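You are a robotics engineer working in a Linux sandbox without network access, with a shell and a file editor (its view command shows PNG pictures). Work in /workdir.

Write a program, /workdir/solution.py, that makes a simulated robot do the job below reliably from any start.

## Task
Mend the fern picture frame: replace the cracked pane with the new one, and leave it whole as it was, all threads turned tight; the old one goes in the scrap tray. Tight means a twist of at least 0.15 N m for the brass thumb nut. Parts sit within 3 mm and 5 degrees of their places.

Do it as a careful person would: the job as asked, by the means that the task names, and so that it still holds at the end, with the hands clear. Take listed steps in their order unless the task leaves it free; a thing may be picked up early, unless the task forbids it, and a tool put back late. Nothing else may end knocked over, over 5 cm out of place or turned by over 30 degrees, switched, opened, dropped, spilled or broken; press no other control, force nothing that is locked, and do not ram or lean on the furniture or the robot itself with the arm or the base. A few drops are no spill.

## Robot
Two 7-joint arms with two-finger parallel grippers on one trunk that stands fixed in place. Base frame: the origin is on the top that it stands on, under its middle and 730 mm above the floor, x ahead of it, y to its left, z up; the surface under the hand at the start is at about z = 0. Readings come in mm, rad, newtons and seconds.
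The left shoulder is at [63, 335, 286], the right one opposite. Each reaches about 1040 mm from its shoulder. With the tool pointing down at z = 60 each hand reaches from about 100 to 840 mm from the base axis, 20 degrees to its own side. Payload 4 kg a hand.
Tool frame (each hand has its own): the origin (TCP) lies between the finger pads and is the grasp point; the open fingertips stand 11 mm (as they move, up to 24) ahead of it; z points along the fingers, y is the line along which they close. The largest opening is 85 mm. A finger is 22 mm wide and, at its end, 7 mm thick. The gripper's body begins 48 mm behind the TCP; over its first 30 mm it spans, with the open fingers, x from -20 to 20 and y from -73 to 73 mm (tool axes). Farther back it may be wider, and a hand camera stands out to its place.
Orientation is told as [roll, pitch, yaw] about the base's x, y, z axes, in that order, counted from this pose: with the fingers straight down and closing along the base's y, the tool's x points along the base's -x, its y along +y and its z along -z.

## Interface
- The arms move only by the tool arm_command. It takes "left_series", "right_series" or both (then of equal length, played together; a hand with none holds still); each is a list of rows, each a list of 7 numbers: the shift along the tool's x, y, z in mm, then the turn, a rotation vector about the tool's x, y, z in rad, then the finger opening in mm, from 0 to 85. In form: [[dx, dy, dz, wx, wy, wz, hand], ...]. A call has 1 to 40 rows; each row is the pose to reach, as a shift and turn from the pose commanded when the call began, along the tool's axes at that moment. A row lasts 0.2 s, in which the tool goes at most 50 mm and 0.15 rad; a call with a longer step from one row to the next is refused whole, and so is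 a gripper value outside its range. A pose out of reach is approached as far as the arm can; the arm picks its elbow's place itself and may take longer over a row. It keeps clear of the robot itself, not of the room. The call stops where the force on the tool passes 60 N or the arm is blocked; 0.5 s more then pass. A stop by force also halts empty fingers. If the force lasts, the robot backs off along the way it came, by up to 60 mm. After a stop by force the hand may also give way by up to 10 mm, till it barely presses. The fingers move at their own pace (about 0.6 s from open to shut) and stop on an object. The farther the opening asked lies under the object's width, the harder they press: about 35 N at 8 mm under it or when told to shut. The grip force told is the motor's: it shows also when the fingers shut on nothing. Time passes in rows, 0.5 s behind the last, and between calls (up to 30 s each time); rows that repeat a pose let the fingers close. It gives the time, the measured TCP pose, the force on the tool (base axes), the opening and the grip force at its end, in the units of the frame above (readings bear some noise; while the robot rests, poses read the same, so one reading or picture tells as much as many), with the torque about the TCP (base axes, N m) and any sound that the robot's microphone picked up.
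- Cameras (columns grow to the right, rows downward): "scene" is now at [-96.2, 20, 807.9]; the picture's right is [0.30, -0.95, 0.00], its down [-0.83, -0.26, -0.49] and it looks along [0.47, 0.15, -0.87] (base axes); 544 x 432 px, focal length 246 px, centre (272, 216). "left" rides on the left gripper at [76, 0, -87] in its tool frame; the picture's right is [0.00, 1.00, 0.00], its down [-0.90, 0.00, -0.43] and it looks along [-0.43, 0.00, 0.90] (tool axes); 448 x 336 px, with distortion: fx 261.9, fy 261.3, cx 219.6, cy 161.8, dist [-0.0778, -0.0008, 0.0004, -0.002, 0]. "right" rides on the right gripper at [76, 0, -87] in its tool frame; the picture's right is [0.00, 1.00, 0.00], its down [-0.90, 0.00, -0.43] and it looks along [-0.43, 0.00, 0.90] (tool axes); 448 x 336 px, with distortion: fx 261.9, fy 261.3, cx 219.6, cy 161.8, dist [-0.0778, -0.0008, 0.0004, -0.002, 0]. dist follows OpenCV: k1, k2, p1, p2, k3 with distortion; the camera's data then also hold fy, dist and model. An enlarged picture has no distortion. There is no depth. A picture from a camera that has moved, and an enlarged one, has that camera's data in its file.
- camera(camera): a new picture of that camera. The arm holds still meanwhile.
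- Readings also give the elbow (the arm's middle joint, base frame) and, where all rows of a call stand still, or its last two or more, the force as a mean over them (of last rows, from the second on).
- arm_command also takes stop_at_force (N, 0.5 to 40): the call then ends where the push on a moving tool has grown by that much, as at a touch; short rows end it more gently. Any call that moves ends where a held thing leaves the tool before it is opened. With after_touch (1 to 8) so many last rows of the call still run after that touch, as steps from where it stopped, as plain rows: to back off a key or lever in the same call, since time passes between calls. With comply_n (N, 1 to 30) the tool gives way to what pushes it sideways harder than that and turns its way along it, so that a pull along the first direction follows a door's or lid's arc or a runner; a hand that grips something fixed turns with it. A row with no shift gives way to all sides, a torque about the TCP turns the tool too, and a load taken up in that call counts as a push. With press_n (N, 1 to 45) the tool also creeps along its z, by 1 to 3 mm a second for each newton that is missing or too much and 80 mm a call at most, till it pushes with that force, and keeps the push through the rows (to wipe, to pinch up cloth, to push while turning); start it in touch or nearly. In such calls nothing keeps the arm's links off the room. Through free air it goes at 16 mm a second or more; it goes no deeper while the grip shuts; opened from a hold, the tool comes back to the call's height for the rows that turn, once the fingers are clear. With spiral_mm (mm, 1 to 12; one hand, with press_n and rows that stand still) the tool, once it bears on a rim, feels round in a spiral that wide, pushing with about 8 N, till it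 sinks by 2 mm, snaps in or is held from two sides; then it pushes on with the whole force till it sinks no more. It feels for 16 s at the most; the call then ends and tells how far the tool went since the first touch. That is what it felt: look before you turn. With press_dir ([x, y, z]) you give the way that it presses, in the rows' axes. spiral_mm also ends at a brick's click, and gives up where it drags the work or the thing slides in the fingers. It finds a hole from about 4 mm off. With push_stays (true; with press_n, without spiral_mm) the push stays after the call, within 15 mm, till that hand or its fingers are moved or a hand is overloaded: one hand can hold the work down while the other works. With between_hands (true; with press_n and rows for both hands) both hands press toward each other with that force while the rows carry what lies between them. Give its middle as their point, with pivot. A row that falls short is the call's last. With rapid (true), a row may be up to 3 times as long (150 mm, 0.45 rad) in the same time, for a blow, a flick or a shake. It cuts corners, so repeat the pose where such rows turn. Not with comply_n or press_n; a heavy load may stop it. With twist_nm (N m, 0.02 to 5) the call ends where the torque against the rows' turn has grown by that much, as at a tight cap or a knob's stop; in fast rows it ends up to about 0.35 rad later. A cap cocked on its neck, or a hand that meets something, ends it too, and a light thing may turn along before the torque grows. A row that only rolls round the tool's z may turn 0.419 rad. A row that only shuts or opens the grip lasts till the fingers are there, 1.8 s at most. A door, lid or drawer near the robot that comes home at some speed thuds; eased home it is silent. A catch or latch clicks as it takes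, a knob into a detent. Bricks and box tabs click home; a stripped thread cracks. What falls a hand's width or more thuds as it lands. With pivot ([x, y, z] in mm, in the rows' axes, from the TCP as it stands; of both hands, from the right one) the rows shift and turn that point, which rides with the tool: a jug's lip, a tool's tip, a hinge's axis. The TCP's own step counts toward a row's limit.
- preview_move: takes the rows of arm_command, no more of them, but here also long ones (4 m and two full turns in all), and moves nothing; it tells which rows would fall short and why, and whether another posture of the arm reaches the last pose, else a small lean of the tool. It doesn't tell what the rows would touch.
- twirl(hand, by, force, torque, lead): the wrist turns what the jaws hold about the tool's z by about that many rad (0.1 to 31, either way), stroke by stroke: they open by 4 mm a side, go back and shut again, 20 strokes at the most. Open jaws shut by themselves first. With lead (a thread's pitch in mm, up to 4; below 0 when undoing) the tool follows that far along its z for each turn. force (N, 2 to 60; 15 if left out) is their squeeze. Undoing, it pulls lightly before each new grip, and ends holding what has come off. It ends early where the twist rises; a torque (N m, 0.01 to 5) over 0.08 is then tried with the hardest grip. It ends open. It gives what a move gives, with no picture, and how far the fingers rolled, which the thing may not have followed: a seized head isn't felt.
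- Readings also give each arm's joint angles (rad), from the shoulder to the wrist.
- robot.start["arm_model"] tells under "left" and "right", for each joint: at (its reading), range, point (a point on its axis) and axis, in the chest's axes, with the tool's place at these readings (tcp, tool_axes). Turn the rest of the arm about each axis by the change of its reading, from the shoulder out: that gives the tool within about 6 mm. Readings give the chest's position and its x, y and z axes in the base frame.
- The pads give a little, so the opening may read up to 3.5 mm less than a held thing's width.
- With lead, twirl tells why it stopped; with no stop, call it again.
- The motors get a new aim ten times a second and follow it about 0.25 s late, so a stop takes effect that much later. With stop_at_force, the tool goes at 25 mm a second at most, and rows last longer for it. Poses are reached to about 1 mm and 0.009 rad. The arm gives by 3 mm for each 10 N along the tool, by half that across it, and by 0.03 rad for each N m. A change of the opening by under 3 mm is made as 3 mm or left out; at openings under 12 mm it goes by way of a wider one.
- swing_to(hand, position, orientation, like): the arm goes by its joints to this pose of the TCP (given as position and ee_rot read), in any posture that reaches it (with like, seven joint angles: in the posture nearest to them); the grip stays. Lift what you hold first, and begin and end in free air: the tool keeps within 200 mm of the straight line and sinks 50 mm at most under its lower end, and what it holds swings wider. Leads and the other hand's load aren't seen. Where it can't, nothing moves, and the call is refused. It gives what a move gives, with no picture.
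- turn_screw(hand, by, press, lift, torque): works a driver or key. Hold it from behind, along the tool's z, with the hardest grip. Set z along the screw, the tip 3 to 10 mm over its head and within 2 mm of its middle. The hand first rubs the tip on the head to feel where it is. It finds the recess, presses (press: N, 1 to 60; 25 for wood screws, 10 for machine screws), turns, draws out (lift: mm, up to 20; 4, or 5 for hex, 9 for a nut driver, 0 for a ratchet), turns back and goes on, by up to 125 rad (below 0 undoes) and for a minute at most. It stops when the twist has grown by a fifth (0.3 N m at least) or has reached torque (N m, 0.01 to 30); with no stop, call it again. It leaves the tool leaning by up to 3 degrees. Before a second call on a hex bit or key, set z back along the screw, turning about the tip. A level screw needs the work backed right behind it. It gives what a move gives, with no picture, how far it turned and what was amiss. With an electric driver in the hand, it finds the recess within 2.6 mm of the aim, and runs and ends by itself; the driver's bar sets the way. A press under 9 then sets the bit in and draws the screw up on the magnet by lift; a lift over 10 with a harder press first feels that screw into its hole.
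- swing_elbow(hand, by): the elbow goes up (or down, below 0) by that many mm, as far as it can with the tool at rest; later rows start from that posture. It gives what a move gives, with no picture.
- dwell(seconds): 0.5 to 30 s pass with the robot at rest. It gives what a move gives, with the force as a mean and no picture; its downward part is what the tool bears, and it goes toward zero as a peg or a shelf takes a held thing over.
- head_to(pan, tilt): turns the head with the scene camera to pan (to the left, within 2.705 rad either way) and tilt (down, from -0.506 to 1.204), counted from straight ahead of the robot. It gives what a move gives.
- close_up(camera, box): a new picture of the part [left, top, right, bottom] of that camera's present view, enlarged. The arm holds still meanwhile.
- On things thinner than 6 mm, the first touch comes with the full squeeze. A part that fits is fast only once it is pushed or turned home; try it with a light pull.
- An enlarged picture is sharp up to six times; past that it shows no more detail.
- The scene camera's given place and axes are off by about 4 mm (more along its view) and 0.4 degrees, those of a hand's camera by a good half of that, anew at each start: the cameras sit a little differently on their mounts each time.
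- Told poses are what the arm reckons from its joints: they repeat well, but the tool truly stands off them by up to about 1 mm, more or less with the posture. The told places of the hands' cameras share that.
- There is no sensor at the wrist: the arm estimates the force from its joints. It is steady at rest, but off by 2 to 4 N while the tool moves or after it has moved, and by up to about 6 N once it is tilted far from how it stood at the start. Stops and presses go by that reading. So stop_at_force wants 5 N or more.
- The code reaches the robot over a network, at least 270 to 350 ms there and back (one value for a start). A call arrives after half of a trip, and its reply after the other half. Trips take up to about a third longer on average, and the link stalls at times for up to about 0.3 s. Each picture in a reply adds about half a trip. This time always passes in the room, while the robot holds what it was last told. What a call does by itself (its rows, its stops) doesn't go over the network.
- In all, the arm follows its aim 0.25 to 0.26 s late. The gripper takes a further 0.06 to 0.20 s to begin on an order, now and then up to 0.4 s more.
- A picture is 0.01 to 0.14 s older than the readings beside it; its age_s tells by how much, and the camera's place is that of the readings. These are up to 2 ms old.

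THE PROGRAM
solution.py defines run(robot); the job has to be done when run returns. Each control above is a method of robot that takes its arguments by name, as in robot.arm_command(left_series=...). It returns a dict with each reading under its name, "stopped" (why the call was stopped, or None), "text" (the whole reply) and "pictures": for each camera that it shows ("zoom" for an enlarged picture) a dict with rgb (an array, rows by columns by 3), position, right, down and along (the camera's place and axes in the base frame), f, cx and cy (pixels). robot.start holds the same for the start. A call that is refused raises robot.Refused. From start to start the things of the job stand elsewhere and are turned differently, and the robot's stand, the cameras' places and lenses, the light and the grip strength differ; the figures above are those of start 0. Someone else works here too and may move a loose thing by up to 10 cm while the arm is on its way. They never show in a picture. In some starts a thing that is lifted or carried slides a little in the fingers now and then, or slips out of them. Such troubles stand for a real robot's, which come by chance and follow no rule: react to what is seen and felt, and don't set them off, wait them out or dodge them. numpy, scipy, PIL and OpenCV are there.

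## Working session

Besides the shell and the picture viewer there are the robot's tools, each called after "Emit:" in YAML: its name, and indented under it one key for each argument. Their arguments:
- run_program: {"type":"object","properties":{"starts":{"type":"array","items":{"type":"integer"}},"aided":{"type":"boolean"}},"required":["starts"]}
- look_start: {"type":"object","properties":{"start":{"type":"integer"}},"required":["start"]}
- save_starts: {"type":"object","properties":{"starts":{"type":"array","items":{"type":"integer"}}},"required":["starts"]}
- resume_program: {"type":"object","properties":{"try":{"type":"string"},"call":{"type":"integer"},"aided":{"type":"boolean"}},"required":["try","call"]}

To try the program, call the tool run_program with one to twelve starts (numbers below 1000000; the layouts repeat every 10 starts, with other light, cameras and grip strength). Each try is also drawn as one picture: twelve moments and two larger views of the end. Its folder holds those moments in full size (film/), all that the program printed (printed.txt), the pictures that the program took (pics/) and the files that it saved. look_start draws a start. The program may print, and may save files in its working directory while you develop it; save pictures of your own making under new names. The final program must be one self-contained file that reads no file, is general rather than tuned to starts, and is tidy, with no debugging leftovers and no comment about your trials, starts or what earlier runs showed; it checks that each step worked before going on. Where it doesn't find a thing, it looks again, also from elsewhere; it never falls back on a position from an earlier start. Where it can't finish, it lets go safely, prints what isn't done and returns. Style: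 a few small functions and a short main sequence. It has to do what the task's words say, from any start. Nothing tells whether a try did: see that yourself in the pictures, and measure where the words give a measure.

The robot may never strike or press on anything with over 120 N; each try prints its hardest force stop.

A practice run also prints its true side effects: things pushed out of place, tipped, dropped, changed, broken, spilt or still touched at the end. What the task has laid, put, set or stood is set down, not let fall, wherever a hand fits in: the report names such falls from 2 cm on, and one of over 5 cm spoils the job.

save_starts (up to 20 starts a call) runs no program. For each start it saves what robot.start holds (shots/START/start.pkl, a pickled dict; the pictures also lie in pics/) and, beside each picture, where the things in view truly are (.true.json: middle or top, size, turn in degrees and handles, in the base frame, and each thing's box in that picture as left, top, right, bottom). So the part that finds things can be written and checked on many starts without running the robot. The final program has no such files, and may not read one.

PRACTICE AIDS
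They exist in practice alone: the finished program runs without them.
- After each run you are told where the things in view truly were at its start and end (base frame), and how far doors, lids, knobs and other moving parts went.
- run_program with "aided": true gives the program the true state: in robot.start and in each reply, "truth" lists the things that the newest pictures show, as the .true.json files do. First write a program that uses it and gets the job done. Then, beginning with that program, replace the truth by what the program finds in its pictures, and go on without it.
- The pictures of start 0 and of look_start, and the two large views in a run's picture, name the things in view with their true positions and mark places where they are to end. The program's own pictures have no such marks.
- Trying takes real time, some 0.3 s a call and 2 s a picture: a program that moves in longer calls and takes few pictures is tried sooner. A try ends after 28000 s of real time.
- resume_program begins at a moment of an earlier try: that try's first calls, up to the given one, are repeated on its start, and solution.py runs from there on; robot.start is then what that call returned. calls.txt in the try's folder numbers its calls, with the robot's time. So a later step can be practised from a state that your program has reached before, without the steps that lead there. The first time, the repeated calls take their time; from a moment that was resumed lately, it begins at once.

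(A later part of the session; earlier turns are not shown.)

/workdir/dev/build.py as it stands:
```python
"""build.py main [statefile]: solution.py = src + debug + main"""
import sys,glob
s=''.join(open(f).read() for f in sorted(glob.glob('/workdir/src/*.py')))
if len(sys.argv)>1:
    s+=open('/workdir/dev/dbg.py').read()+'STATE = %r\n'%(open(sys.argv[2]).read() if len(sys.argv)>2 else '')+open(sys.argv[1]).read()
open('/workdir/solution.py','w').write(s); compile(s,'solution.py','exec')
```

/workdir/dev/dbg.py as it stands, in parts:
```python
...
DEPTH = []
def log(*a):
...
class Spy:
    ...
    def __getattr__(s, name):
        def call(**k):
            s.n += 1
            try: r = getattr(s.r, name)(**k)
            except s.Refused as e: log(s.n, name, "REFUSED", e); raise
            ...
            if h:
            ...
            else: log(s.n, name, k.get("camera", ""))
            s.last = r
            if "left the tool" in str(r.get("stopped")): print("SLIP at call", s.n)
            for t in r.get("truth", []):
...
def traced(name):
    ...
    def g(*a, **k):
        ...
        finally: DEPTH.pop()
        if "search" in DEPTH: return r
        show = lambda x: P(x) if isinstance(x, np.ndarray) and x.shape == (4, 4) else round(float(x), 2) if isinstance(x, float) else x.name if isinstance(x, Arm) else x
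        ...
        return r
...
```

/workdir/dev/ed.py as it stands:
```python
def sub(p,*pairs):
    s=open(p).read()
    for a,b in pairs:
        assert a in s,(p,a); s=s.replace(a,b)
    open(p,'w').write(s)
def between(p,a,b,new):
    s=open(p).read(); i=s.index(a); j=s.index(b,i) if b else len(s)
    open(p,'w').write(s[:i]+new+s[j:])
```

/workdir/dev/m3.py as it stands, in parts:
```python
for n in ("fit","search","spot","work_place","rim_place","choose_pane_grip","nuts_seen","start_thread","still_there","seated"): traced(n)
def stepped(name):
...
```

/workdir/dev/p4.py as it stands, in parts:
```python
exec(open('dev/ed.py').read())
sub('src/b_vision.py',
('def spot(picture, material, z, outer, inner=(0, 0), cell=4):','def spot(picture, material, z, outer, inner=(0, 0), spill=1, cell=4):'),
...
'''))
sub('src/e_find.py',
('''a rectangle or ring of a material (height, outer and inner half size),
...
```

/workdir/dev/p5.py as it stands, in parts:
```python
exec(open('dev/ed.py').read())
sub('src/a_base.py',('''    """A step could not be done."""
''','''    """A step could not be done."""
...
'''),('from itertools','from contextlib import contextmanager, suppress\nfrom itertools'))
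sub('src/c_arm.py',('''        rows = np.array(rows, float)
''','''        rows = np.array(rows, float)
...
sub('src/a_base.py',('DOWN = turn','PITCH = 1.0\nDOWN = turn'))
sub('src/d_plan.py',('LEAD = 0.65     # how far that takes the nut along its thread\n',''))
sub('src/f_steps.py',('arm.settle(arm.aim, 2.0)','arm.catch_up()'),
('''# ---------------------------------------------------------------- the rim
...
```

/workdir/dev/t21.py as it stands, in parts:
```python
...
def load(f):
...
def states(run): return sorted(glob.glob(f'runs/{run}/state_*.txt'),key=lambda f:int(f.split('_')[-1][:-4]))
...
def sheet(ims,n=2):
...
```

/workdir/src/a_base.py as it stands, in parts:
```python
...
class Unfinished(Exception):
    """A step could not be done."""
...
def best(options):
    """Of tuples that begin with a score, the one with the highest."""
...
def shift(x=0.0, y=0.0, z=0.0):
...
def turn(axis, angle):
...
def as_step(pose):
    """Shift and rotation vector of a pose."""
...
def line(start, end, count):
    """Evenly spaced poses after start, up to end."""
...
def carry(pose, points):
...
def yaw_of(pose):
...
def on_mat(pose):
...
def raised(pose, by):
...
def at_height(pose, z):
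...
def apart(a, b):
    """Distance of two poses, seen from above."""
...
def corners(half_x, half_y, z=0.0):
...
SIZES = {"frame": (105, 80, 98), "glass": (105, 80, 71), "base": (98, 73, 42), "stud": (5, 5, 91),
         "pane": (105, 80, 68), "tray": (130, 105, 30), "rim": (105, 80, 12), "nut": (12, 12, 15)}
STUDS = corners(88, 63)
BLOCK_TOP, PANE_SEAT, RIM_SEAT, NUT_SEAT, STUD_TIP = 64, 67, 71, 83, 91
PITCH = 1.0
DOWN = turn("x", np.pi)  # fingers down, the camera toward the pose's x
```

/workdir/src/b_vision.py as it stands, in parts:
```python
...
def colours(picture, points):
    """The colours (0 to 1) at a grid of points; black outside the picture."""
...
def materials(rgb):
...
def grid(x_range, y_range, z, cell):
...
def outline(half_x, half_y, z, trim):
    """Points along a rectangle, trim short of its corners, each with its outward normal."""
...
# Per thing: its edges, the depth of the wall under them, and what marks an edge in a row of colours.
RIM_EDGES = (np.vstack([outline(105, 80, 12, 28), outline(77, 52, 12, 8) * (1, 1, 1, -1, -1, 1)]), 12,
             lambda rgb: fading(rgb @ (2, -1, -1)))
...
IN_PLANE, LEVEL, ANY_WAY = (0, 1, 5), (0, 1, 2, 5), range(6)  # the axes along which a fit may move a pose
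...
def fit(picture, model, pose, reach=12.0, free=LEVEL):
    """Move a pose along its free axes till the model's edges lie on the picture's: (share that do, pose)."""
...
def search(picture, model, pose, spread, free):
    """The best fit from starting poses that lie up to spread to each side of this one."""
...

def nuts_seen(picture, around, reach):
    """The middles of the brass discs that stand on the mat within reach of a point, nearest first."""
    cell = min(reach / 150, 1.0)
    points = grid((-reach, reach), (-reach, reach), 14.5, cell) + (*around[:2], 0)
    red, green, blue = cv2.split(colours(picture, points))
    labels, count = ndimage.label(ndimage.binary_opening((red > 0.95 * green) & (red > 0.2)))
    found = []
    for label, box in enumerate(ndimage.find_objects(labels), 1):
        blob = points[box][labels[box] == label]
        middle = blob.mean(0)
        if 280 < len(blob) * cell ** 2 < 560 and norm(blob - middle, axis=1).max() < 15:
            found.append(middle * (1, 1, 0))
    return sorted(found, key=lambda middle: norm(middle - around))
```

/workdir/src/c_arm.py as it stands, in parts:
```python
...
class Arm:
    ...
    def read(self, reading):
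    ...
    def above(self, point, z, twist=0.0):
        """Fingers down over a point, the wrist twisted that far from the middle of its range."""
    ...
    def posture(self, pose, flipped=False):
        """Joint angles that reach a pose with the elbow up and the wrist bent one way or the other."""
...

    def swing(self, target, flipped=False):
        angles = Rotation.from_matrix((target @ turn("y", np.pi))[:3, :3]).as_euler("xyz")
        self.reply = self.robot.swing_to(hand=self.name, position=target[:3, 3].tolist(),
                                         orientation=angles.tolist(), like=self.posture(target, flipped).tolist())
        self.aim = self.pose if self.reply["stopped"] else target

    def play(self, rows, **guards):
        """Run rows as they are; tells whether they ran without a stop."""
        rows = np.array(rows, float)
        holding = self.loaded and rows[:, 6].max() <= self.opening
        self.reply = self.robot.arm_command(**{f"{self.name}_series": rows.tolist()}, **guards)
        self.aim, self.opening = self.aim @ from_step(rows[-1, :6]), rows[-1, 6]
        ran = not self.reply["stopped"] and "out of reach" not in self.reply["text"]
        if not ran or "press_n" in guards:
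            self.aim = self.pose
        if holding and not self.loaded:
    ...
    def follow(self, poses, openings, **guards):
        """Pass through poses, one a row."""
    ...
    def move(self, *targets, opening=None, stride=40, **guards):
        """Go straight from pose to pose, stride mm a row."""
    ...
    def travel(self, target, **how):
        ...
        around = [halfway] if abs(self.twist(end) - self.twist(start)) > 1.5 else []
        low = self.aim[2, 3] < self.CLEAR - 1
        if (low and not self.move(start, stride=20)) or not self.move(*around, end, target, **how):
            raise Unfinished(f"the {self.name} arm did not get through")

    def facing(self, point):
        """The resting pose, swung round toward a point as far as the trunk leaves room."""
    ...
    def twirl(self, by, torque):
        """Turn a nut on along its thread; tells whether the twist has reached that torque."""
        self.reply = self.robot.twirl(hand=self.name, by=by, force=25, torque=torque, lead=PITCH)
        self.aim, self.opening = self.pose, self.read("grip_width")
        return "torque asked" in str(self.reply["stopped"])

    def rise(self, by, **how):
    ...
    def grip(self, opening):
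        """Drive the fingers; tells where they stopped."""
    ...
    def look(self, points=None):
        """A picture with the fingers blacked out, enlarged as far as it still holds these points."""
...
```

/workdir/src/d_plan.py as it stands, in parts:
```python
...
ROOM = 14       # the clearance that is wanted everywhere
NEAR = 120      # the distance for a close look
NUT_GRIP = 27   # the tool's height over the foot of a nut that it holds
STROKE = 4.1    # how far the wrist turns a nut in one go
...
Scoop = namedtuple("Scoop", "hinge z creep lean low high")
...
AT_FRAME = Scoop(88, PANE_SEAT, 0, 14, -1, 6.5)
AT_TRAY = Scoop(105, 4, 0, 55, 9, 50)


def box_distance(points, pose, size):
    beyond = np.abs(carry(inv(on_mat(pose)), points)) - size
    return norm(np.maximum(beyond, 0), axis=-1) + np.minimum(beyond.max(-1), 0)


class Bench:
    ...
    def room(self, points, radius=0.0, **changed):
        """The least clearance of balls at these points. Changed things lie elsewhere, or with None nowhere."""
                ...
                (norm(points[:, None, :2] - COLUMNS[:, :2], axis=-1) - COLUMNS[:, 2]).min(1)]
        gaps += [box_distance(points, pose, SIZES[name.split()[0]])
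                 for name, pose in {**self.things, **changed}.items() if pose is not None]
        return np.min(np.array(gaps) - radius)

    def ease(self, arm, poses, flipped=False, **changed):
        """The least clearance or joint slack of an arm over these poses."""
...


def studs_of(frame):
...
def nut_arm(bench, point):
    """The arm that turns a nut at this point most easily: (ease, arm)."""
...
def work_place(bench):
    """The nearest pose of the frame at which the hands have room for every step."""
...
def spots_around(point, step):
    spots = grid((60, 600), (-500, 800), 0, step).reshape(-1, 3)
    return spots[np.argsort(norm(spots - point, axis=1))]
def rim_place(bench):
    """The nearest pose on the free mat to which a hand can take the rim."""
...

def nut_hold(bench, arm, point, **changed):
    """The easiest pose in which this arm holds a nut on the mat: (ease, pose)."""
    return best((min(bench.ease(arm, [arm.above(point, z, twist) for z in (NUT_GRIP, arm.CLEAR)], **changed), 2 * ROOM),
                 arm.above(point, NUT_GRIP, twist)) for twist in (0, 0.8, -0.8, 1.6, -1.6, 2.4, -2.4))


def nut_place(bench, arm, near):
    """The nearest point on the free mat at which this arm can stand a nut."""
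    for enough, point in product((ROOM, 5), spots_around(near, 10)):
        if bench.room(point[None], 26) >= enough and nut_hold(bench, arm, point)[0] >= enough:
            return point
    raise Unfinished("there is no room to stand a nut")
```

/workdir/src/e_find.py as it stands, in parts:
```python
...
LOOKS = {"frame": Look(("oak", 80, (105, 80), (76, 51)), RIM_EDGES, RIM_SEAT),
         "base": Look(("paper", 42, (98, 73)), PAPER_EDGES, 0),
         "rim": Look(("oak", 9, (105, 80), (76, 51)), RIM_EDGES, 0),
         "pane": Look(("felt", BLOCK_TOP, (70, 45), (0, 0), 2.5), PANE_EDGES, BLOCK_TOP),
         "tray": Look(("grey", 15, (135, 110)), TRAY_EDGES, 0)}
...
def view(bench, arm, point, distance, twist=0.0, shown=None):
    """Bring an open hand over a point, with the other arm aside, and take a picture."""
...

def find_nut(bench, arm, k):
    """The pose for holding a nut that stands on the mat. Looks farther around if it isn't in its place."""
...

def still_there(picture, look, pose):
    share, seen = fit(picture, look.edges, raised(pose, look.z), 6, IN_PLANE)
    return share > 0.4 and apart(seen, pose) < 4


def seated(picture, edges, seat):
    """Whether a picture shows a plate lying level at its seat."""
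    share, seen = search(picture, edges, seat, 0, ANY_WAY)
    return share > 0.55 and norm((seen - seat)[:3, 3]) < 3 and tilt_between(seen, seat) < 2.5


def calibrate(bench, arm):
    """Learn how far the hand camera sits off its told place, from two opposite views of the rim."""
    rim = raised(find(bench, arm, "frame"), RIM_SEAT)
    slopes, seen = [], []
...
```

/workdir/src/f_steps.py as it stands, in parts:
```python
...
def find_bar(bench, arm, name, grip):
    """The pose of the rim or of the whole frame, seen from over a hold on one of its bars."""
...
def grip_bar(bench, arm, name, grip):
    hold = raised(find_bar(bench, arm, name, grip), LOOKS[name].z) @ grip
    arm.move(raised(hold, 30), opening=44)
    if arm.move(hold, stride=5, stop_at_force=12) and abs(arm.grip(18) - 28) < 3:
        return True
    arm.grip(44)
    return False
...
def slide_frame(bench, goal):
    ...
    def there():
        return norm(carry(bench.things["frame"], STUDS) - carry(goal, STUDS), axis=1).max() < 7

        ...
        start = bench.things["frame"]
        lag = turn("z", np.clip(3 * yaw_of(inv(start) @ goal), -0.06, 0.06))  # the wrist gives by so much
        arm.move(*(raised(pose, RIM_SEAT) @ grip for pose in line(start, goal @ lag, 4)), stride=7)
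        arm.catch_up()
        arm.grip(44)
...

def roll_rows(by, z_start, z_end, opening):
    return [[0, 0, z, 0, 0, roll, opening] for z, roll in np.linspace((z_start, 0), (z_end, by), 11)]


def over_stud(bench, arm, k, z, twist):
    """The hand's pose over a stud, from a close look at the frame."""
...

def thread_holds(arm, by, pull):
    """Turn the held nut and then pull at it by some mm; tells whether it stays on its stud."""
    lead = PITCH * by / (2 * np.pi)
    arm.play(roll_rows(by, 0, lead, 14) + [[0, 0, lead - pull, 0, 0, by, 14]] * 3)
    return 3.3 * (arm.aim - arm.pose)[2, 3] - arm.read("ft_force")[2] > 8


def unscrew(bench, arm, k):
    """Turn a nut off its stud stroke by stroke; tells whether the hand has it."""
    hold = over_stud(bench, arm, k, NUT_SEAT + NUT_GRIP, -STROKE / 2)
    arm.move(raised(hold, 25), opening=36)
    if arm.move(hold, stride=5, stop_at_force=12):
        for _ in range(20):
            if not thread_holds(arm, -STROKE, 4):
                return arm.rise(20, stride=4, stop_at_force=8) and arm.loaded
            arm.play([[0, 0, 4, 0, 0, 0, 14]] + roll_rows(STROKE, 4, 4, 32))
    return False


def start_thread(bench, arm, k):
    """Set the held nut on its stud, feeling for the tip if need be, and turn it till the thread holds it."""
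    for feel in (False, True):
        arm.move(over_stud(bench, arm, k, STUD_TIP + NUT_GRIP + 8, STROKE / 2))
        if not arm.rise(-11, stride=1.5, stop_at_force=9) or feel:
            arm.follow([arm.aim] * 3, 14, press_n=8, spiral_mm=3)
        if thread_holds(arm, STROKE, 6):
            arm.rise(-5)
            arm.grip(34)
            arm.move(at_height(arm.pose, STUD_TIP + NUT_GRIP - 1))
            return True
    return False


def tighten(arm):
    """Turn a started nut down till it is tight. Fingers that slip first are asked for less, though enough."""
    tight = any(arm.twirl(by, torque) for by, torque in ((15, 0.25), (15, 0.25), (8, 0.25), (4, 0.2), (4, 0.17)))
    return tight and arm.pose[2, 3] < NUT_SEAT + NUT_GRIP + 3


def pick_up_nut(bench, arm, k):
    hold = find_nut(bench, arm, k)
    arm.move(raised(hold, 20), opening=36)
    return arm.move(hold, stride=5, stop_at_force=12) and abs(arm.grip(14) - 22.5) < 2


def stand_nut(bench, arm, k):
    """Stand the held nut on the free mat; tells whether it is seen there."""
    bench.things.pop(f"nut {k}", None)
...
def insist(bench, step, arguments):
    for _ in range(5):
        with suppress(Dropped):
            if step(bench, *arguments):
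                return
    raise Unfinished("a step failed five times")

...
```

```bash
cd /workdir && cp -r src dev/src_v2 && python - <<'E'
exec(open('dev/ed.py').read())
sub('src/a_base.py',("PITCH = 1.0\n","PITCH, TURNS = 1.0, 6  # of the nuts' thread\n"))
between('src/e_find.py','def still_there','def calibrate','''def still_there(picture, look, pose):
    """Whether a picture shows some of a thing's edges at this pose, and no better match nearby."""
    here, _ = fit(picture, look.edges, raised(pose, look.z), 7, IN_PLANE)
    share, seen = search(picture, look.edges, raised(pose, look.z), 40, IN_PLANE)
    return here > 0.2 and (apart(seen, pose) < 8 or share < here + 0.1)


def seated(picture, edges, seat):
    """Whether a picture shows a plate lying level at its seat."""
    share, seen = fit(picture, edges, seat, 4, IN_PLANE)
    return share > 0.75 and apart(seen, seat) < 3


''')
sub('src/c_arm.py',
('''        angles = Rotation.from_matrix((target @ turn("y", np.pi))[:3, :3]).as_euler("xyz")
        self.reply = self.robot.swing_to(hand=self.name, position=target[:3, 3].tolist(),
                                         orientation=angles.tolist(), like=self.posture(target, flipped).tolist())
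        self.aim = self.pose if self.reply["stopped"] else target
''','''        angles = Rotation.from_matrix((target @ turn("y", np.pi))[:3, :3]).as_euler("xyz")
        self.reply = self.robot.swing_to(hand=self.name, position=target[:3, 3].tolist(),
                                         orientation=angles.tolist(), like=self.posture(target, flipped).tolist())
        self.aim = self.pose if self.reply["stopped"] else target

    def swing(self, target, flipped=False):
        """Go to a pose by the joints, by a detour if the robot finds no direct way."""
        for pose in (self.aim, target):
            with suppress(self.robot.Refused):
                return self.swing_directly(target, flipped)
            with suppress(self.robot.Refused):
                self.swing_directly(self.facing(pose[:3, 3]))
        return self.swing_directly(target, flipped)
'''),
("    def swing(self, target, flipped=False):\n        angles","    def swing_directly(self, target, flipped=False):\n        angles"),
('''        low = self.aim[2, 3] < self.CLEAR - 1
        if (low and not self.move(start, stride=20)) or not self.move(*around, end, target, **how):
            raise Unfinished(f"the {self.name} arm did not get through")
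''','''        free = self.aim[2, 3] > self.CLEAR - 1 or self.move(start, stride=20)
        if abs(np.prod(self.read("joint angles")[1:3])) > 0.35:  # rolling the wrist has led the elbow aside
            self.reply = self.robot.swing_elbow(hand=self.name, by=400)
        if not (free and self.move(*around, end, target, **how)) and (self.reply["stopped"] or not self.is_at(target)):
            raise Unfinished(f"the {self.name} arm did not get through")

    def is_at(self, pose):
        return norm(as_step(inv(self.pose) @ pose) * (1, 1, 1, 50, 50, 50)) < 4

    def reach(self, hold, opening):
        """Lower the open fingers around a thing; tells whether nothing was in their way."""
        self.move(raised(hold, 25), opening=opening)
        return self.move(hold, stride=5, stop_at_force=12) and self.is_at(hold)
'''),
('''        """Turn a nut on along its thread; tells whether the twist has reached that torque."""''',
 '''        """Turn a nut on along its thread; tells how far, and whether the twist has reached that torque."""'''),
('''        return "torque asked" in str''','''        return self.reply["fingers rolled"], "torque asked" in str'''))
sub('src/f_steps.py',
('''    hold = raised(find_bar(bench, arm, name, grip), LOOKS[name].z) @ grip
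    arm.move(raised(hold, 30), opening=44)
    if arm.move(hold, stride=5, stop_at_force=12) and abs(arm.grip(18) - 28) < 3:
        return True
''','''    """Take hold of a bar, unless the thing lies elsewhere than this hold was chosen for."""
    expected, pose = bench.things[name], find_bar(bench, arm, name, grip)
    hold = raised(pose, LOOKS[name].z) @ grip
    if apart(hold, expected @ grip) < 10 and arm.reach(hold, 44) and abs(arm.grip(18) - 28) < 3:
        return True
'''),
("axis=1).max() < 7","axis=1).max() < 10"),
('''        lag = turn("z", np.clip(3 * yaw_of(inv(start) @ goal), -0.06, 0.06))  # the wrist gives by so much
        arm.move(*(raised(pose, RIM_SEAT) @ grip for pose in line(start, goal @ lag, 4)), stride=7)
''','''        way = [raised(pose, RIM_SEAT) @ grip for pose in line(start, goal, 4)]
        lag = np.clip(2 * yaw_of(inv(start) @ goal), -0.1, 0.1)  # wrist and pads give by so much
        arm.move(*way, way[-1] @ turn("z", -lag), stride=7)
'''),
('''def thread_holds(arm, by, pull):
    """Turn the held nut and then pull at it by some mm; tells whether it stays on its stud."""
    lead = PITCH * by / (2 * np.pi)
    arm.play(roll_rows(by, 0, lead, 14) + [[0, 0, lead - pull, 0, 0, by, 14]] * 3)
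    return 3.3 * (arm.aim - arm.pose)[2, 3] - arm.read("ft_force")[2] > 8
''','''def thread_holds(arm, pull):
    """Pull at the held nut by some mm; tells whether it stays on its stud, and then gives way again."""
    arm.follow([raised(arm.aim, pull)] * 3, 14)
    holds = 3.3 * (arm.aim - arm.pose)[2, 3] - arm.read("ft_force")[2] > 7
    if holds:
        arm.rise(-pull)
    return holds
'''),
('''def roll_rows(by, z_start, z_end, opening):
    return [[0, 0, z, 0, 0, roll, opening] for z, roll in np.linspace((z_start, 0), (z_end, by), 11)]
''','''def roll(arm, by, opening, pitch=0.0):
    """Drive the fingers, then roll the hand along a thread."""
    arm.play([[0, 0, pitch * angle / (2 * np.pi), 0, 0, angle, opening] for angle in np.linspace(0, by, 11)])
'''))
between('src/f_steps.py','def unscrew','def stand_nut','''def unscrew(bench, arm, k):
    """Turn a nut off its stud stroke by stroke; tells whether the hand has it."""
    if arm.reach(over_stud(bench, arm, k, NUT_SEAT + NUT_GRIP, -STROKE / 2), 36):
        for stroke in range(1, 16):
            roll(arm, -STROKE, 14, PITCH)
            if stroke * STROKE > 2 * np.pi * TURNS and not thread_holds(arm, 4) and not thread_holds(arm, 8):
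                return arm.loaded
            roll(arm, STROKE, 32)
    return False


def start_thread(bench, arm, k):
    """Set the held nut on its stud, feeling for the tip if need be, and turn it till the thread holds it."""
    for feel in (False, True):
        arm.move(over_stud(bench, arm, k, STUD_TIP + NUT_GRIP + 8, STROKE / 2))
        if not arm.rise(-11, stride=1.5, stop_at_force=9) or feel:
            arm.follow([arm.aim] * 3, 14, press_n=8, spiral_mm=3)
        roll(arm, STROKE, 14, PITCH)
        if thread_holds(arm, 6):
            arm.grip(34)
            arm.move(at_height(arm.pose, STUD_TIP + NUT_GRIP - 2))
            return True
    return False


def tighten(arm):
    """Turn a started nut down till it proves tight twice. Fingers that slip first are asked for less, though enough."""
    turned, proofs = 0, 0
    for by, torque in ((15, 0.25), (15, 0.25), (8, 0.25), (4, 0.25), (4, 0.2), (4, 0.2), (4, 0.17), (4, 0.17)):
        rolled, tight = arm.twirl(by, torque)
        turned += rolled / (2 * np.pi)
        proofs += tight and turned > TURNS - 2
        if proofs == 2:
            return True
    return False


def pick_up_nut(bench, arm, k):
    return arm.reach(find_nut(bench, arm, k), 36) and abs(arm.grip(14) - 22.5) < 2


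''')
E
cat > dev/t24.py <<'E'
import glob,re,numpy as np
H=[]
for f in sorted(glob.glob('runs/01[35]_*/log.txt')):
    L=[l for l in open(f) if l[:1].isdigit() or 'start_thread' in l]
    for i,l in enumerate(L):
        if 'arm_c' in l and 'stop_at_force=9' in l:
            g=lambda l:[float(x.split(',')[2]) for x in re.findall(r'\[(\S+,\S+,\S+)\]',l)[:2]]
            j=i+1+('spiral' in L[i+1])
            H.append((*g(L[i-2] if 'close' not in L[i-2] else L[i-1]),*g(l),*g(L[j]),j-i-1))
H=np.array(H); np.set_printoptions(precision=1,suppress=True); print(len(H)); print(np.percentile(H,[0,5,50,95,100],axis=0))
E
python dev/t24.py
```

```text
9
[[125.3  -0.9 115.7   0.2 115.8  -9.7   0. ]
 [125.4  -0.9 115.7   0.9 116.1  -9.7   0. ]
 [125.8   0.6 116.2   4.2 117.4  -8.8   0. ]
 [126.2   2.  118.1   6.  118.5  -6.4   0.6]
 [126.2   2.1 118.2   6.2 118.9  -6.    1. ]]
```

```bash
cd /workdir && python - <<'E'
exec(open('dev/ed.py').read())
sub('src/f_steps.py',
('''def thread_holds(arm, pull):
    """Pull at the held nut by some mm; tells whether it stays on its stud, and then gives way again."""
    arm.follow([raised(arm.aim, pull)] * 3, 14)
''','''def thread_holds(arm, pull=6):
    """Pull at the held nut by some mm; tells whether it stays on its stud, and if so eases off again."""
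    arm.follow([raised(arm.aim, pull)] * 3, 14)
'''),(" and not thread_holds(arm, 4) and not thread_holds(arm, 8):"," and not thread_holds(arm):"),("thread_holds(arm, 6)","thread_holds(arm)"),("STUD_TIP + NUT_GRIP - 2","STUD_TIP + NUT_GRIP - 3"))
sub('src/d_plan.py',("grid((60, 600), (-500, 800), 0, step)","grid((60, 600), (-200, 800), 0, step)"),
("product((ROOM, 5), spots_around(near, 10))","product((10, 6, 2), spots_around(near, 10))"))
E
cat > dev/t25.py <<'E'
__name__='x'
exec(open('dev/t21.py').read())
import time
ims=[]
for r in sorted(glob.glob('runs/015_*')):
    S=states(r[5:]); b=load(S[0]); home=b.things['frame']; W=work_place(b); nuts=[(nut_arm(b,p)[1],p) for p in carry(W,STUDS)]
    b.things['frame']=W; b.things['rim']=rim_place(b); out=[]; t=time.time()
    for k,(arm,p) in enumerate(nuts):
        q=nut_place(b,arm,p); out.append(f'{arm.name[0]} {q[:2]} {nut_hold(b,arm,q)[0]:.0f}'); b.things[f'nut {k}']=shift(*q)
    print(r[-2:],*out,'%.1f'%(time.time()-t))
E
python dev/t25.py
```

```text
20 r [220. 270.] 12 r [440.  40.] 11 r [460. 190.] 7 r [170. -40.] 14 7.8
27 l [360. 490.] 13 l [460. 420.] 10 r [370. 180.] 12 r [220. 200.] 12 0.3
28 r [150.  60.] 10 l [350. 410.] 12 r [170. -50.] 13 r [ 460. -180.] 12 5.6
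30 r [220. 270.] 12 r [160. -40.] 11 r [430.  50.] 8 r [170.  20.] 7 8.5
31 r [430. 250.] 12 l [360. 370.] 13 r [380.  70.] 10 r [220.   0.] 13 0.7
32 r [420. 230.] 10 l [360. 380.] 11 r [420. 150.] 11 r [180.  20.] 13 0.7
33 r [150. 200.] 13 r [400. 260.] 12 l [420.  60.] 12 r [220.  50.] 12 0.2
34 r [160. 200.] 11 l [390. 370.] 10 r [310.  80.] 10 r [170. 100.] 10 0.4
35 r [420. 260.] 13 l [390. 340.] 11 r [360.  40.] 15 r [170.  30.] 15 0.4
36 r [140. 160.] 14 r [250. 190.] 10 l [ 360. -100.] 15 r [190. 190.] 12 0.8
37 r [160. -50.] 11 l [430. 350.] 14 r [ 400. -160.] 9 r [410. 130.] 5 15.3
39 r [200. 140.] 11 l [370. 150.] 14 r [ 420. -150.] 12 l [ 160. -160.] 14 0.3
```

```bash
cd /workdir && cat > dev/t26.py <<'E'
__name__='x'
exec(open('dev/t21.py').read())
import re,os
def pose6(v): T=shift(*v[:3]); T[:3,:3]=Rotation.from_euler('xyz',np.radians(v[3:])).as_matrix(); return T
ims=[]
for f in sorted(glob.glob('runs/01[35]_*/log.txt')):
    run=os.path.dirname(f); n=0; out=[]
    for l in open(f):
        if l[:1].isdigit(): n=int(l.split()[0])
        if l.startswith('=== step'): break
        m=re.match(r'   > fit (\S+) \[(.*)\]',l)
        if m and abs(float(m[2].split()[2])-71)<4 and float(m[1])>.9:
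            T=on_mat(pose6(np.array(m[2].split(),float))); p=pickle.load(open(f'{run}/p{n}.pkl','rb'))
            def st(g):
                c=colours(p,carry(T,g)); h=cv2.cvtColor(c,cv2.COLOR_RGB2HSV)[c.sum(-1)>0]; return h
            N=np.vstack([st(grid((-7,7),(-7,7),98,1)+s) for s in STUDS]); O=np.vstack([st(grid((-60,60),(y-8,y+8),83,1)) for y in (66,-66)])
            if not out: ims.append((colours(p,carry(T,grid((-130,130),(-105,105),98,1)))*255).astype(np.uint8))
            out.append('%.2f/%.2f h%.0f/%.0f'%(np.percentile(N[:,1],5),np.percentile(O[:,1],98),np.median(N[:,0]),np.median(O[:,0])))
    print(run[5:],*out)
sheet(ims[:18],6)
E
python dev/t26.py
```

```text
013_start20 0.14/0.26 h117/117 0.77/0.65 h39/32
013_start21
013_start22 0.27/0.59 h44/36
013_start23 0.75/0.61 h41/32 0.74/0.60 h39/33 0.18/0.60 h41/32
013_start24 0.08/0.34 h141/140 0.07/0.65 h38/30 0.30/0.64 h41/30
013_start25 0.09/0.64 h38/32 0.55/0.64 h39/31
013_start26 0.34/0.63 h40/31 0.58/0.63 h41/32
013_start27
013_start28 0.72/0.60 h42/34 0.74/0.59 h42/34
013_start29 0.42/0.66 h39/32 0.32/0.67 h41/32 0.68/0.64 h41/31
015_start20 0.13/0.26 h118/117 0.77/0.65 h39/32
015_start27 0.15/0.29 h136/135 0.10/0.29 h135/135 0.76/0.63 h40/33 0.77/0.62 h40/34 0.36/0.62 h40/33
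015_start28 0.72/0.60 h42/34 0.74/0.59 h42/34
015_start30 0.68/0.61 h40/32 0.76/0.62 h39/32 0.75/0.60 h40/31
015_start31 0.14/0.28 h106/107
015_start32 0.16/0.30 h132/134 0.21/0.60 h41/34 0.43/0.59 h44/34 0.64/0.58 h43/34
015_start33
015_start34 0.09/0.60 h41/33 0.40/0.60 h42/33 0.71/0.56 h42/32
015_start35 0.00/0.62 h40/32 0.62/0.61 h40/32 0.27/0.60 h53/32
015_start36 0.18/0.28 h131/130
015_start37 0.73/0.62 h40/31 0.76/0.60 h39/31 0.25/0.63 h40/30
015_start39 0.00/0.65 h40/32 0.41/0.63 h54/32 0.48/0.66 h50/32
```

View /workdir/m.png

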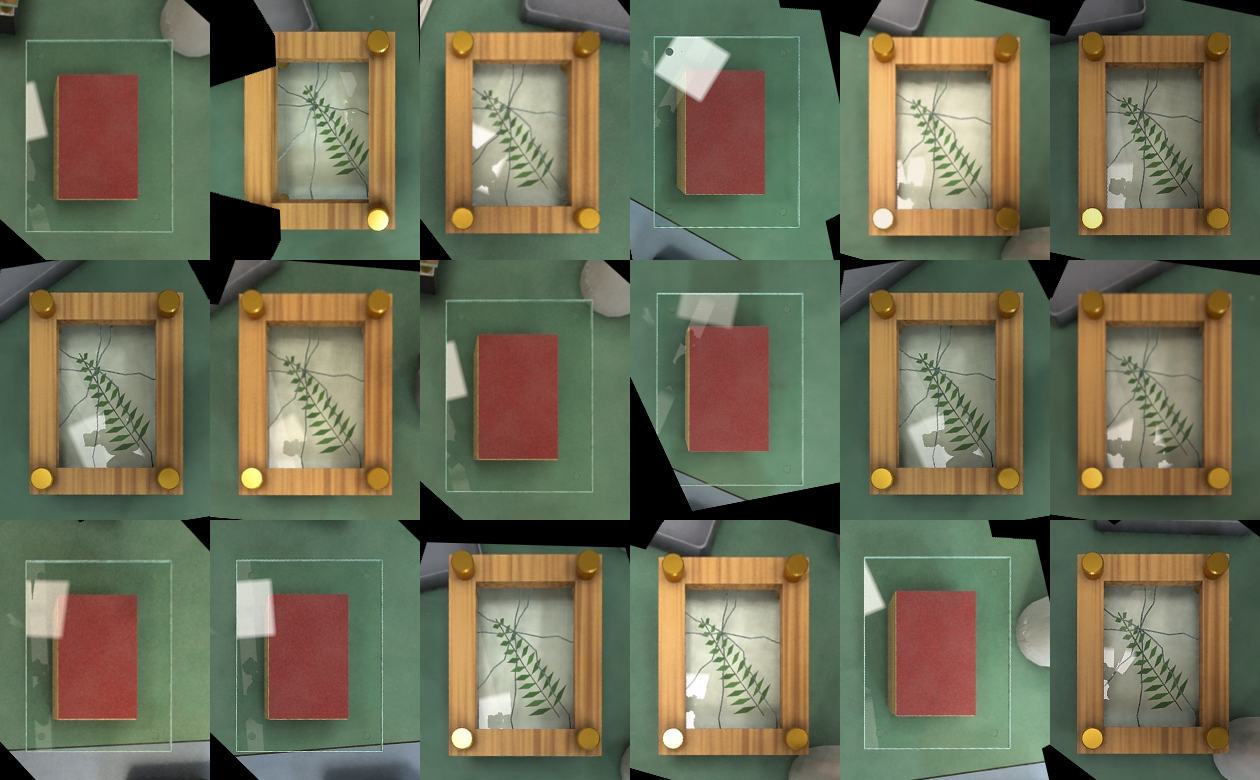

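```bash
cd /workdir && python - <<'E'
exec(open('dev/ed.py').read())
sub('src/b_vision.py',('''            "felt":''','''            "brass": (hue > 35) & (hue < 65) & (saturation * hue > 25),
            "warm": (rgb[..., 0] > 0.95 * rgb[..., 1]) & (value > 0.2),
            "felt":'''))
between('src/b_vision.py','def nuts_seen',None,'''def nuts_seen(picture, around, reach):
    """The feet of the nuts that stand at a point's height within reach of it. Glare may hide their colour."""
    cell = min(reach / 150, 1.0)
    points = grid((-reach, reach), (-reach, reach), 0, cell) + around
    seen = materials(colours(picture, points + (0, 0, 14.5)))
    radius = norm(grid((-16, 16.01), (-16, 16.01), 0, cell), axis=-1)
    disc, ring = radius < 11.8, (radius > 11.8) & (radius < 16)
    score = np.maximum(*(cv2.filter2D(seen[material].astype(np.float32), -1, disc / disc.sum() - ring / ring.sum())
                         for material in ("brass", "warm")))
    labels, count = ndimage.label(score > 0.65)
    return [points[labels == label].mean(0) for label in range(1, count + 1)]
''')
E
cat > dev/t27.py <<'E'
__name__='x'
exec(open('dev/t21.py').read())
import re,os
E=[];miss=0
for f in sorted(glob.glob('runs/01[35]_*/log.txt')):
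    run=os.path.dirname(f); n=0
    for l in open(f):
        if l[:1].isdigit(): n=int(l.split()[0])
        m=re.match(r'   > nuts_seen \[array\(\[([^\]]*)\]',l)
        if m:
            q=np.array(m[1].split(','),float); p=pickle.load(open(f'{run}/p{n}.pkl','rb')); S=nuts_seen(p,q+(3,-2,0),30)
            if not S: print('miss',run,n); continue
            s=min(S,key=lambda s:norm(s-q)); u=(p['position']-q)*(1,1,0); u/=norm(u); E.append(((s-q)@u,norm(s-q),len(S)))
E=np.array(E); np.set_printoptions(precision=2); print(len(E),np.percentile(E,[0,5,50,95,100],axis=0))
def pose6(v): T=shift(*v[:3]); T[:3,:3]=Rotation.from_euler('xyz',np.radians(v[3:])).as_matrix(); return T
tot=[];fp=0
for f in sorted(glob.glob('runs/01[35]_*/log.txt')):
    run=os.path.dirname(f); n=0
    for l in open(f):
        if l[:1].isdigit(): n=int(l.split()[0])
        if l.startswith('=== step'): break
        m=re.match(r'   > fit (\S+) \[(.*)\]',l)
        if m and n>13 and abs(float(m[2].split()[2])-71)<4 and float(m[1])>.9:
            T=on_mat(pose6(np.array(m[2].split(),float))); p=pickle.load(open(f'{run}/p{n}.pkl','rb'))
            S=nuts_seen(p,T[:3,3]+(0,0,12+float(m[2].split()[2])),150); d=[norm((carry(T,STUDS)-s)[:,:2],axis=1).min() for s in S]
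            tot.append(sum(x<5 for x in d)); fp+=sum(x>5 for x in d); E=[*E[:0],*d]
print(np.bincount(tot),fp,E)
E
python dev/t27.py
```

```text
104 [[-0.09  0.    1.  ]
 [-0.03  0.01  1.  ]
 [ 0.02  0.04  1.  ]
 [ 0.12  0.14  1.  ]
 [ 0.21  0.24  2.  ]]
[ 0  4 17 11  8] 0 [np.float64(0.6174268830193388), np.float64(0.8215474094838604)]
```

```bash
cd /workdir && python - <<'E'
exec(open('dev/ed.py').read())
sub('src/a_base.py',("STUDS = corners(88, 63)\n","WINDOW = (77, 52)  # the rim's opening\nSTUDS = corners(88, 63)\n"),
("BLOCK_TOP, PANE_SEAT, RIM_SEAT, NUT_SEAT, STUD_TIP = 64,","TRAY_FLOOR, BLOCK_TOP, PANE_SEAT, RIM_SEAT, NUT_SEAT, STUD_TIP = 4, 64,"))
sub('src/b_vision.py',("outline(77, 52, 12, 8)","outline(*WINDOW, 12, 8)"))
sub('src/c_arm.py',("        self.move(raised(hold, 25), opening=opening)\n","        self.grip(opening)\n        self.move(raised(hold, 30))\n"))
sub('src/d_plan.py',("Scoop(105, 4, 0","Scoop(105, TRAY_FLOOR, 0"),
('''def box_distance(points, pose, size):
    beyond = np.abs(carry(inv(on_mat(pose)), points)) - size
    return norm(np.maximum(beyond, 0), axis=-1) + np.minimum(beyond.max(-1), 0)
''','''def box_distance(points, size):
    beyond = np.abs(points) - size
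    return norm(np.maximum(beyond, 0), axis=-1) + np.minimum(beyond.max(-1), 0)


def distance_to(name, pose, points):
    points = carry(inv(on_mat(pose)), points)
    distance = box_distance(points, SIZES[name.split()[0]])
    if name in ("rim", "frame"):
        over_window = points - (0, 0, 500 + (RIM_SEAT if name == "frame" else -100))
        return np.maximum(distance, -box_distance(over_window, (*WINDOW, 500)))
    return distance
'''),
('''[box_distance(points, pose, SIZES[name.split()[0]])
                 for''','''[distance_to(name, pose, points)
                 for'''),
('''    def ease(self''','''    def level_at(self, point):
        """The height of what a nut at this point would stand on."""
        for name, half, z in (("frame", WINDOW, RIM_SEAT), ("frame", SIZES["rim"], NUT_SEAT),
                              ("tray", SIZES["tray"], TRAY_FLOOR), ("pane", SIZES["pane"], SIZES["pane"][2])):
            if box_distance(carry(inv(self.things[name]), point)[:2], half[:2]) < 0:
                return z
        return 0

    def ease(self'''))
sub('src/d_plan.py',(''', ("pane", SIZES["pane"], SIZES["pane"][2])):''','''):'''))
between('src/d_plan.py','def nut_hold','def nut_place','''def nut_hold(bench, arm, point, **changed):
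    """The easiest pose in which this arm holds a standing nut, with a free view of it: (ease, pose)."""
    options = []
    for twist in (0, 0.8, -0.8, 1.6, -1.6, 2.4, -2.4):
        hold = arm.above(point, point[2] + NUT_GRIP, twist)
        options.append((min(bench.ease(arm, [hold, at_height(hold, arm.CLEAR)], **changed),
                            bench.room(carry(hold, [(35, 0, -60)]), **changed), ROOM), hold))
    return best(options)


''')
between('src/e_find.py','def find_nut','def still_there','''def loose_nuts(bench, picture, k, around, reach):
    """Where a picture shows nuts that are not known to be other ones; the nearest first."""
    known = {**studs_of(bench.things["frame"]), **bench.things}
    others = [pose for name, pose in known.items() if name[-1].isdigit() and name[-1] != str(k)]
    feet = [foot for z in (0, TRAY_FLOOR, RIM_SEAT, NUT_SEAT) for foot in nuts_seen(picture, (*around[:2], z), reach)
            if bench.level_at(foot) == z and all(apart(shift(*foot), other) > 15 for other in others)]
    return sorted(feet, key=lambda foot: norm((foot - around)[:2]))


def find_nut(bench, arm, k):
    """The pose for holding a loose nut. Looks farther around if it isn't in its place."""
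    name = f"nut {k}"
    for distance, reach in ((NEAR, 30), (250, 150), (NEAR, 30), (350, 300), (NEAR, 30)):
        point = bench.things[name][:3, 3]
        point[2] = bench.level_at(point)
        twist = arm.twist(nut_hold(bench, arm, point, **{name: None})[1])
        picture = view(bench, arm, point, distance, twist, point + corners(reach, reach))
        feet = loose_nuts(bench, picture, k, point, reach)
        if feet:
            bench.things[name] = shift(*feet[0])
            if distance == NEAR and norm(feet[0] - point) < 10:
                return arm.above(feet[0], feet[0][2] + NUT_GRIP, twist)
    raise Unfinished("can't find a nut")


''')
sub('src/f_steps.py',("range(5):\n        with suppress(Dropped)","range(8):\n        with suppress(Dropped)"),("a step failed five times","a step failed again and again"))
E
python dev/build.py && python dev/names.py; python dev/t25.py
```

```text
undefined set() unused {'__init__'}
lines 1151 long []
20 r [220. 270.] 12 r [440.  40.] 11 r [160. 140.] 12 r [110. 130.] 6 7.7
27 l [360. 490.] 13 l [460. 420.] 10 r [370. 180.] 12 r [220. 200.] 12 0.4
28 r [140. 190.] 14 l [350. 410.] 12 r [150.  60.] 10 r [170. -50.] 13 2.7
30 r [220. 270.] 12 r [160. 140.] 13 r [160. -40.] 11 r [170.  20.] 7 8.2
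31 r [140. 180.] 12 l [360. 370.] 13 r [380.  70.] 10 r [150. 120.] 12 0.7
32 r [420. 230.] 10 l [360. 380.] 11 r [420. 150.] 11 r [130. 130.] 14 1.0
33 r [150. 200.] 13 r [400. 260.] 12 l [420.  60.] 12 r [220.  50.] 12 0.2
34 r [160. 200.] 11 l [390. 370.] 10 r [310.  80.] 10 r [170. 100.] 10 0.6
35 r [120. 150.] 11 l [420. 280.] 14 r [360.  40.] 14 r [170.  30.] 14 0.4
36 r [140. 160.] 14 r [250. 190.] 10 l [ 360. -100.] 14 r [380.  90.] 14 1.2
37 r [140. 190.] 13 l [430. 350.] 14 r [160. -50.] 11 r [ 400. -160.] 9 12.1
39 r [200. 140.] 11 l [370. 150.] 14 r [390. -40.] 10 l [ 160. -160.] 14 0.3
```

```bash
cd /workdir && sed -i 's/"nuts_seen",/"loose_nuts","thread_holds",/' dev/m3.py && python - <<'E'
exec(open('dev/ed.py').read())
sub('dev/dbg.py',('''            if "left the tool" in str(r.get("stopped")): print("SLIP at call", s.n)''','''            if "left the tool" in str(r.get("stopped")) or "heard" in r.get("text",""): print("SLIP/heard at call", s.n)'''),
('''if "search" in DEPTH: return r''','''if DEPTH and DEPTH[-1] in ("search", "still_there"): return r'''))
E
python dev/build.py dev/m3.py
```

```text
(no output)
```

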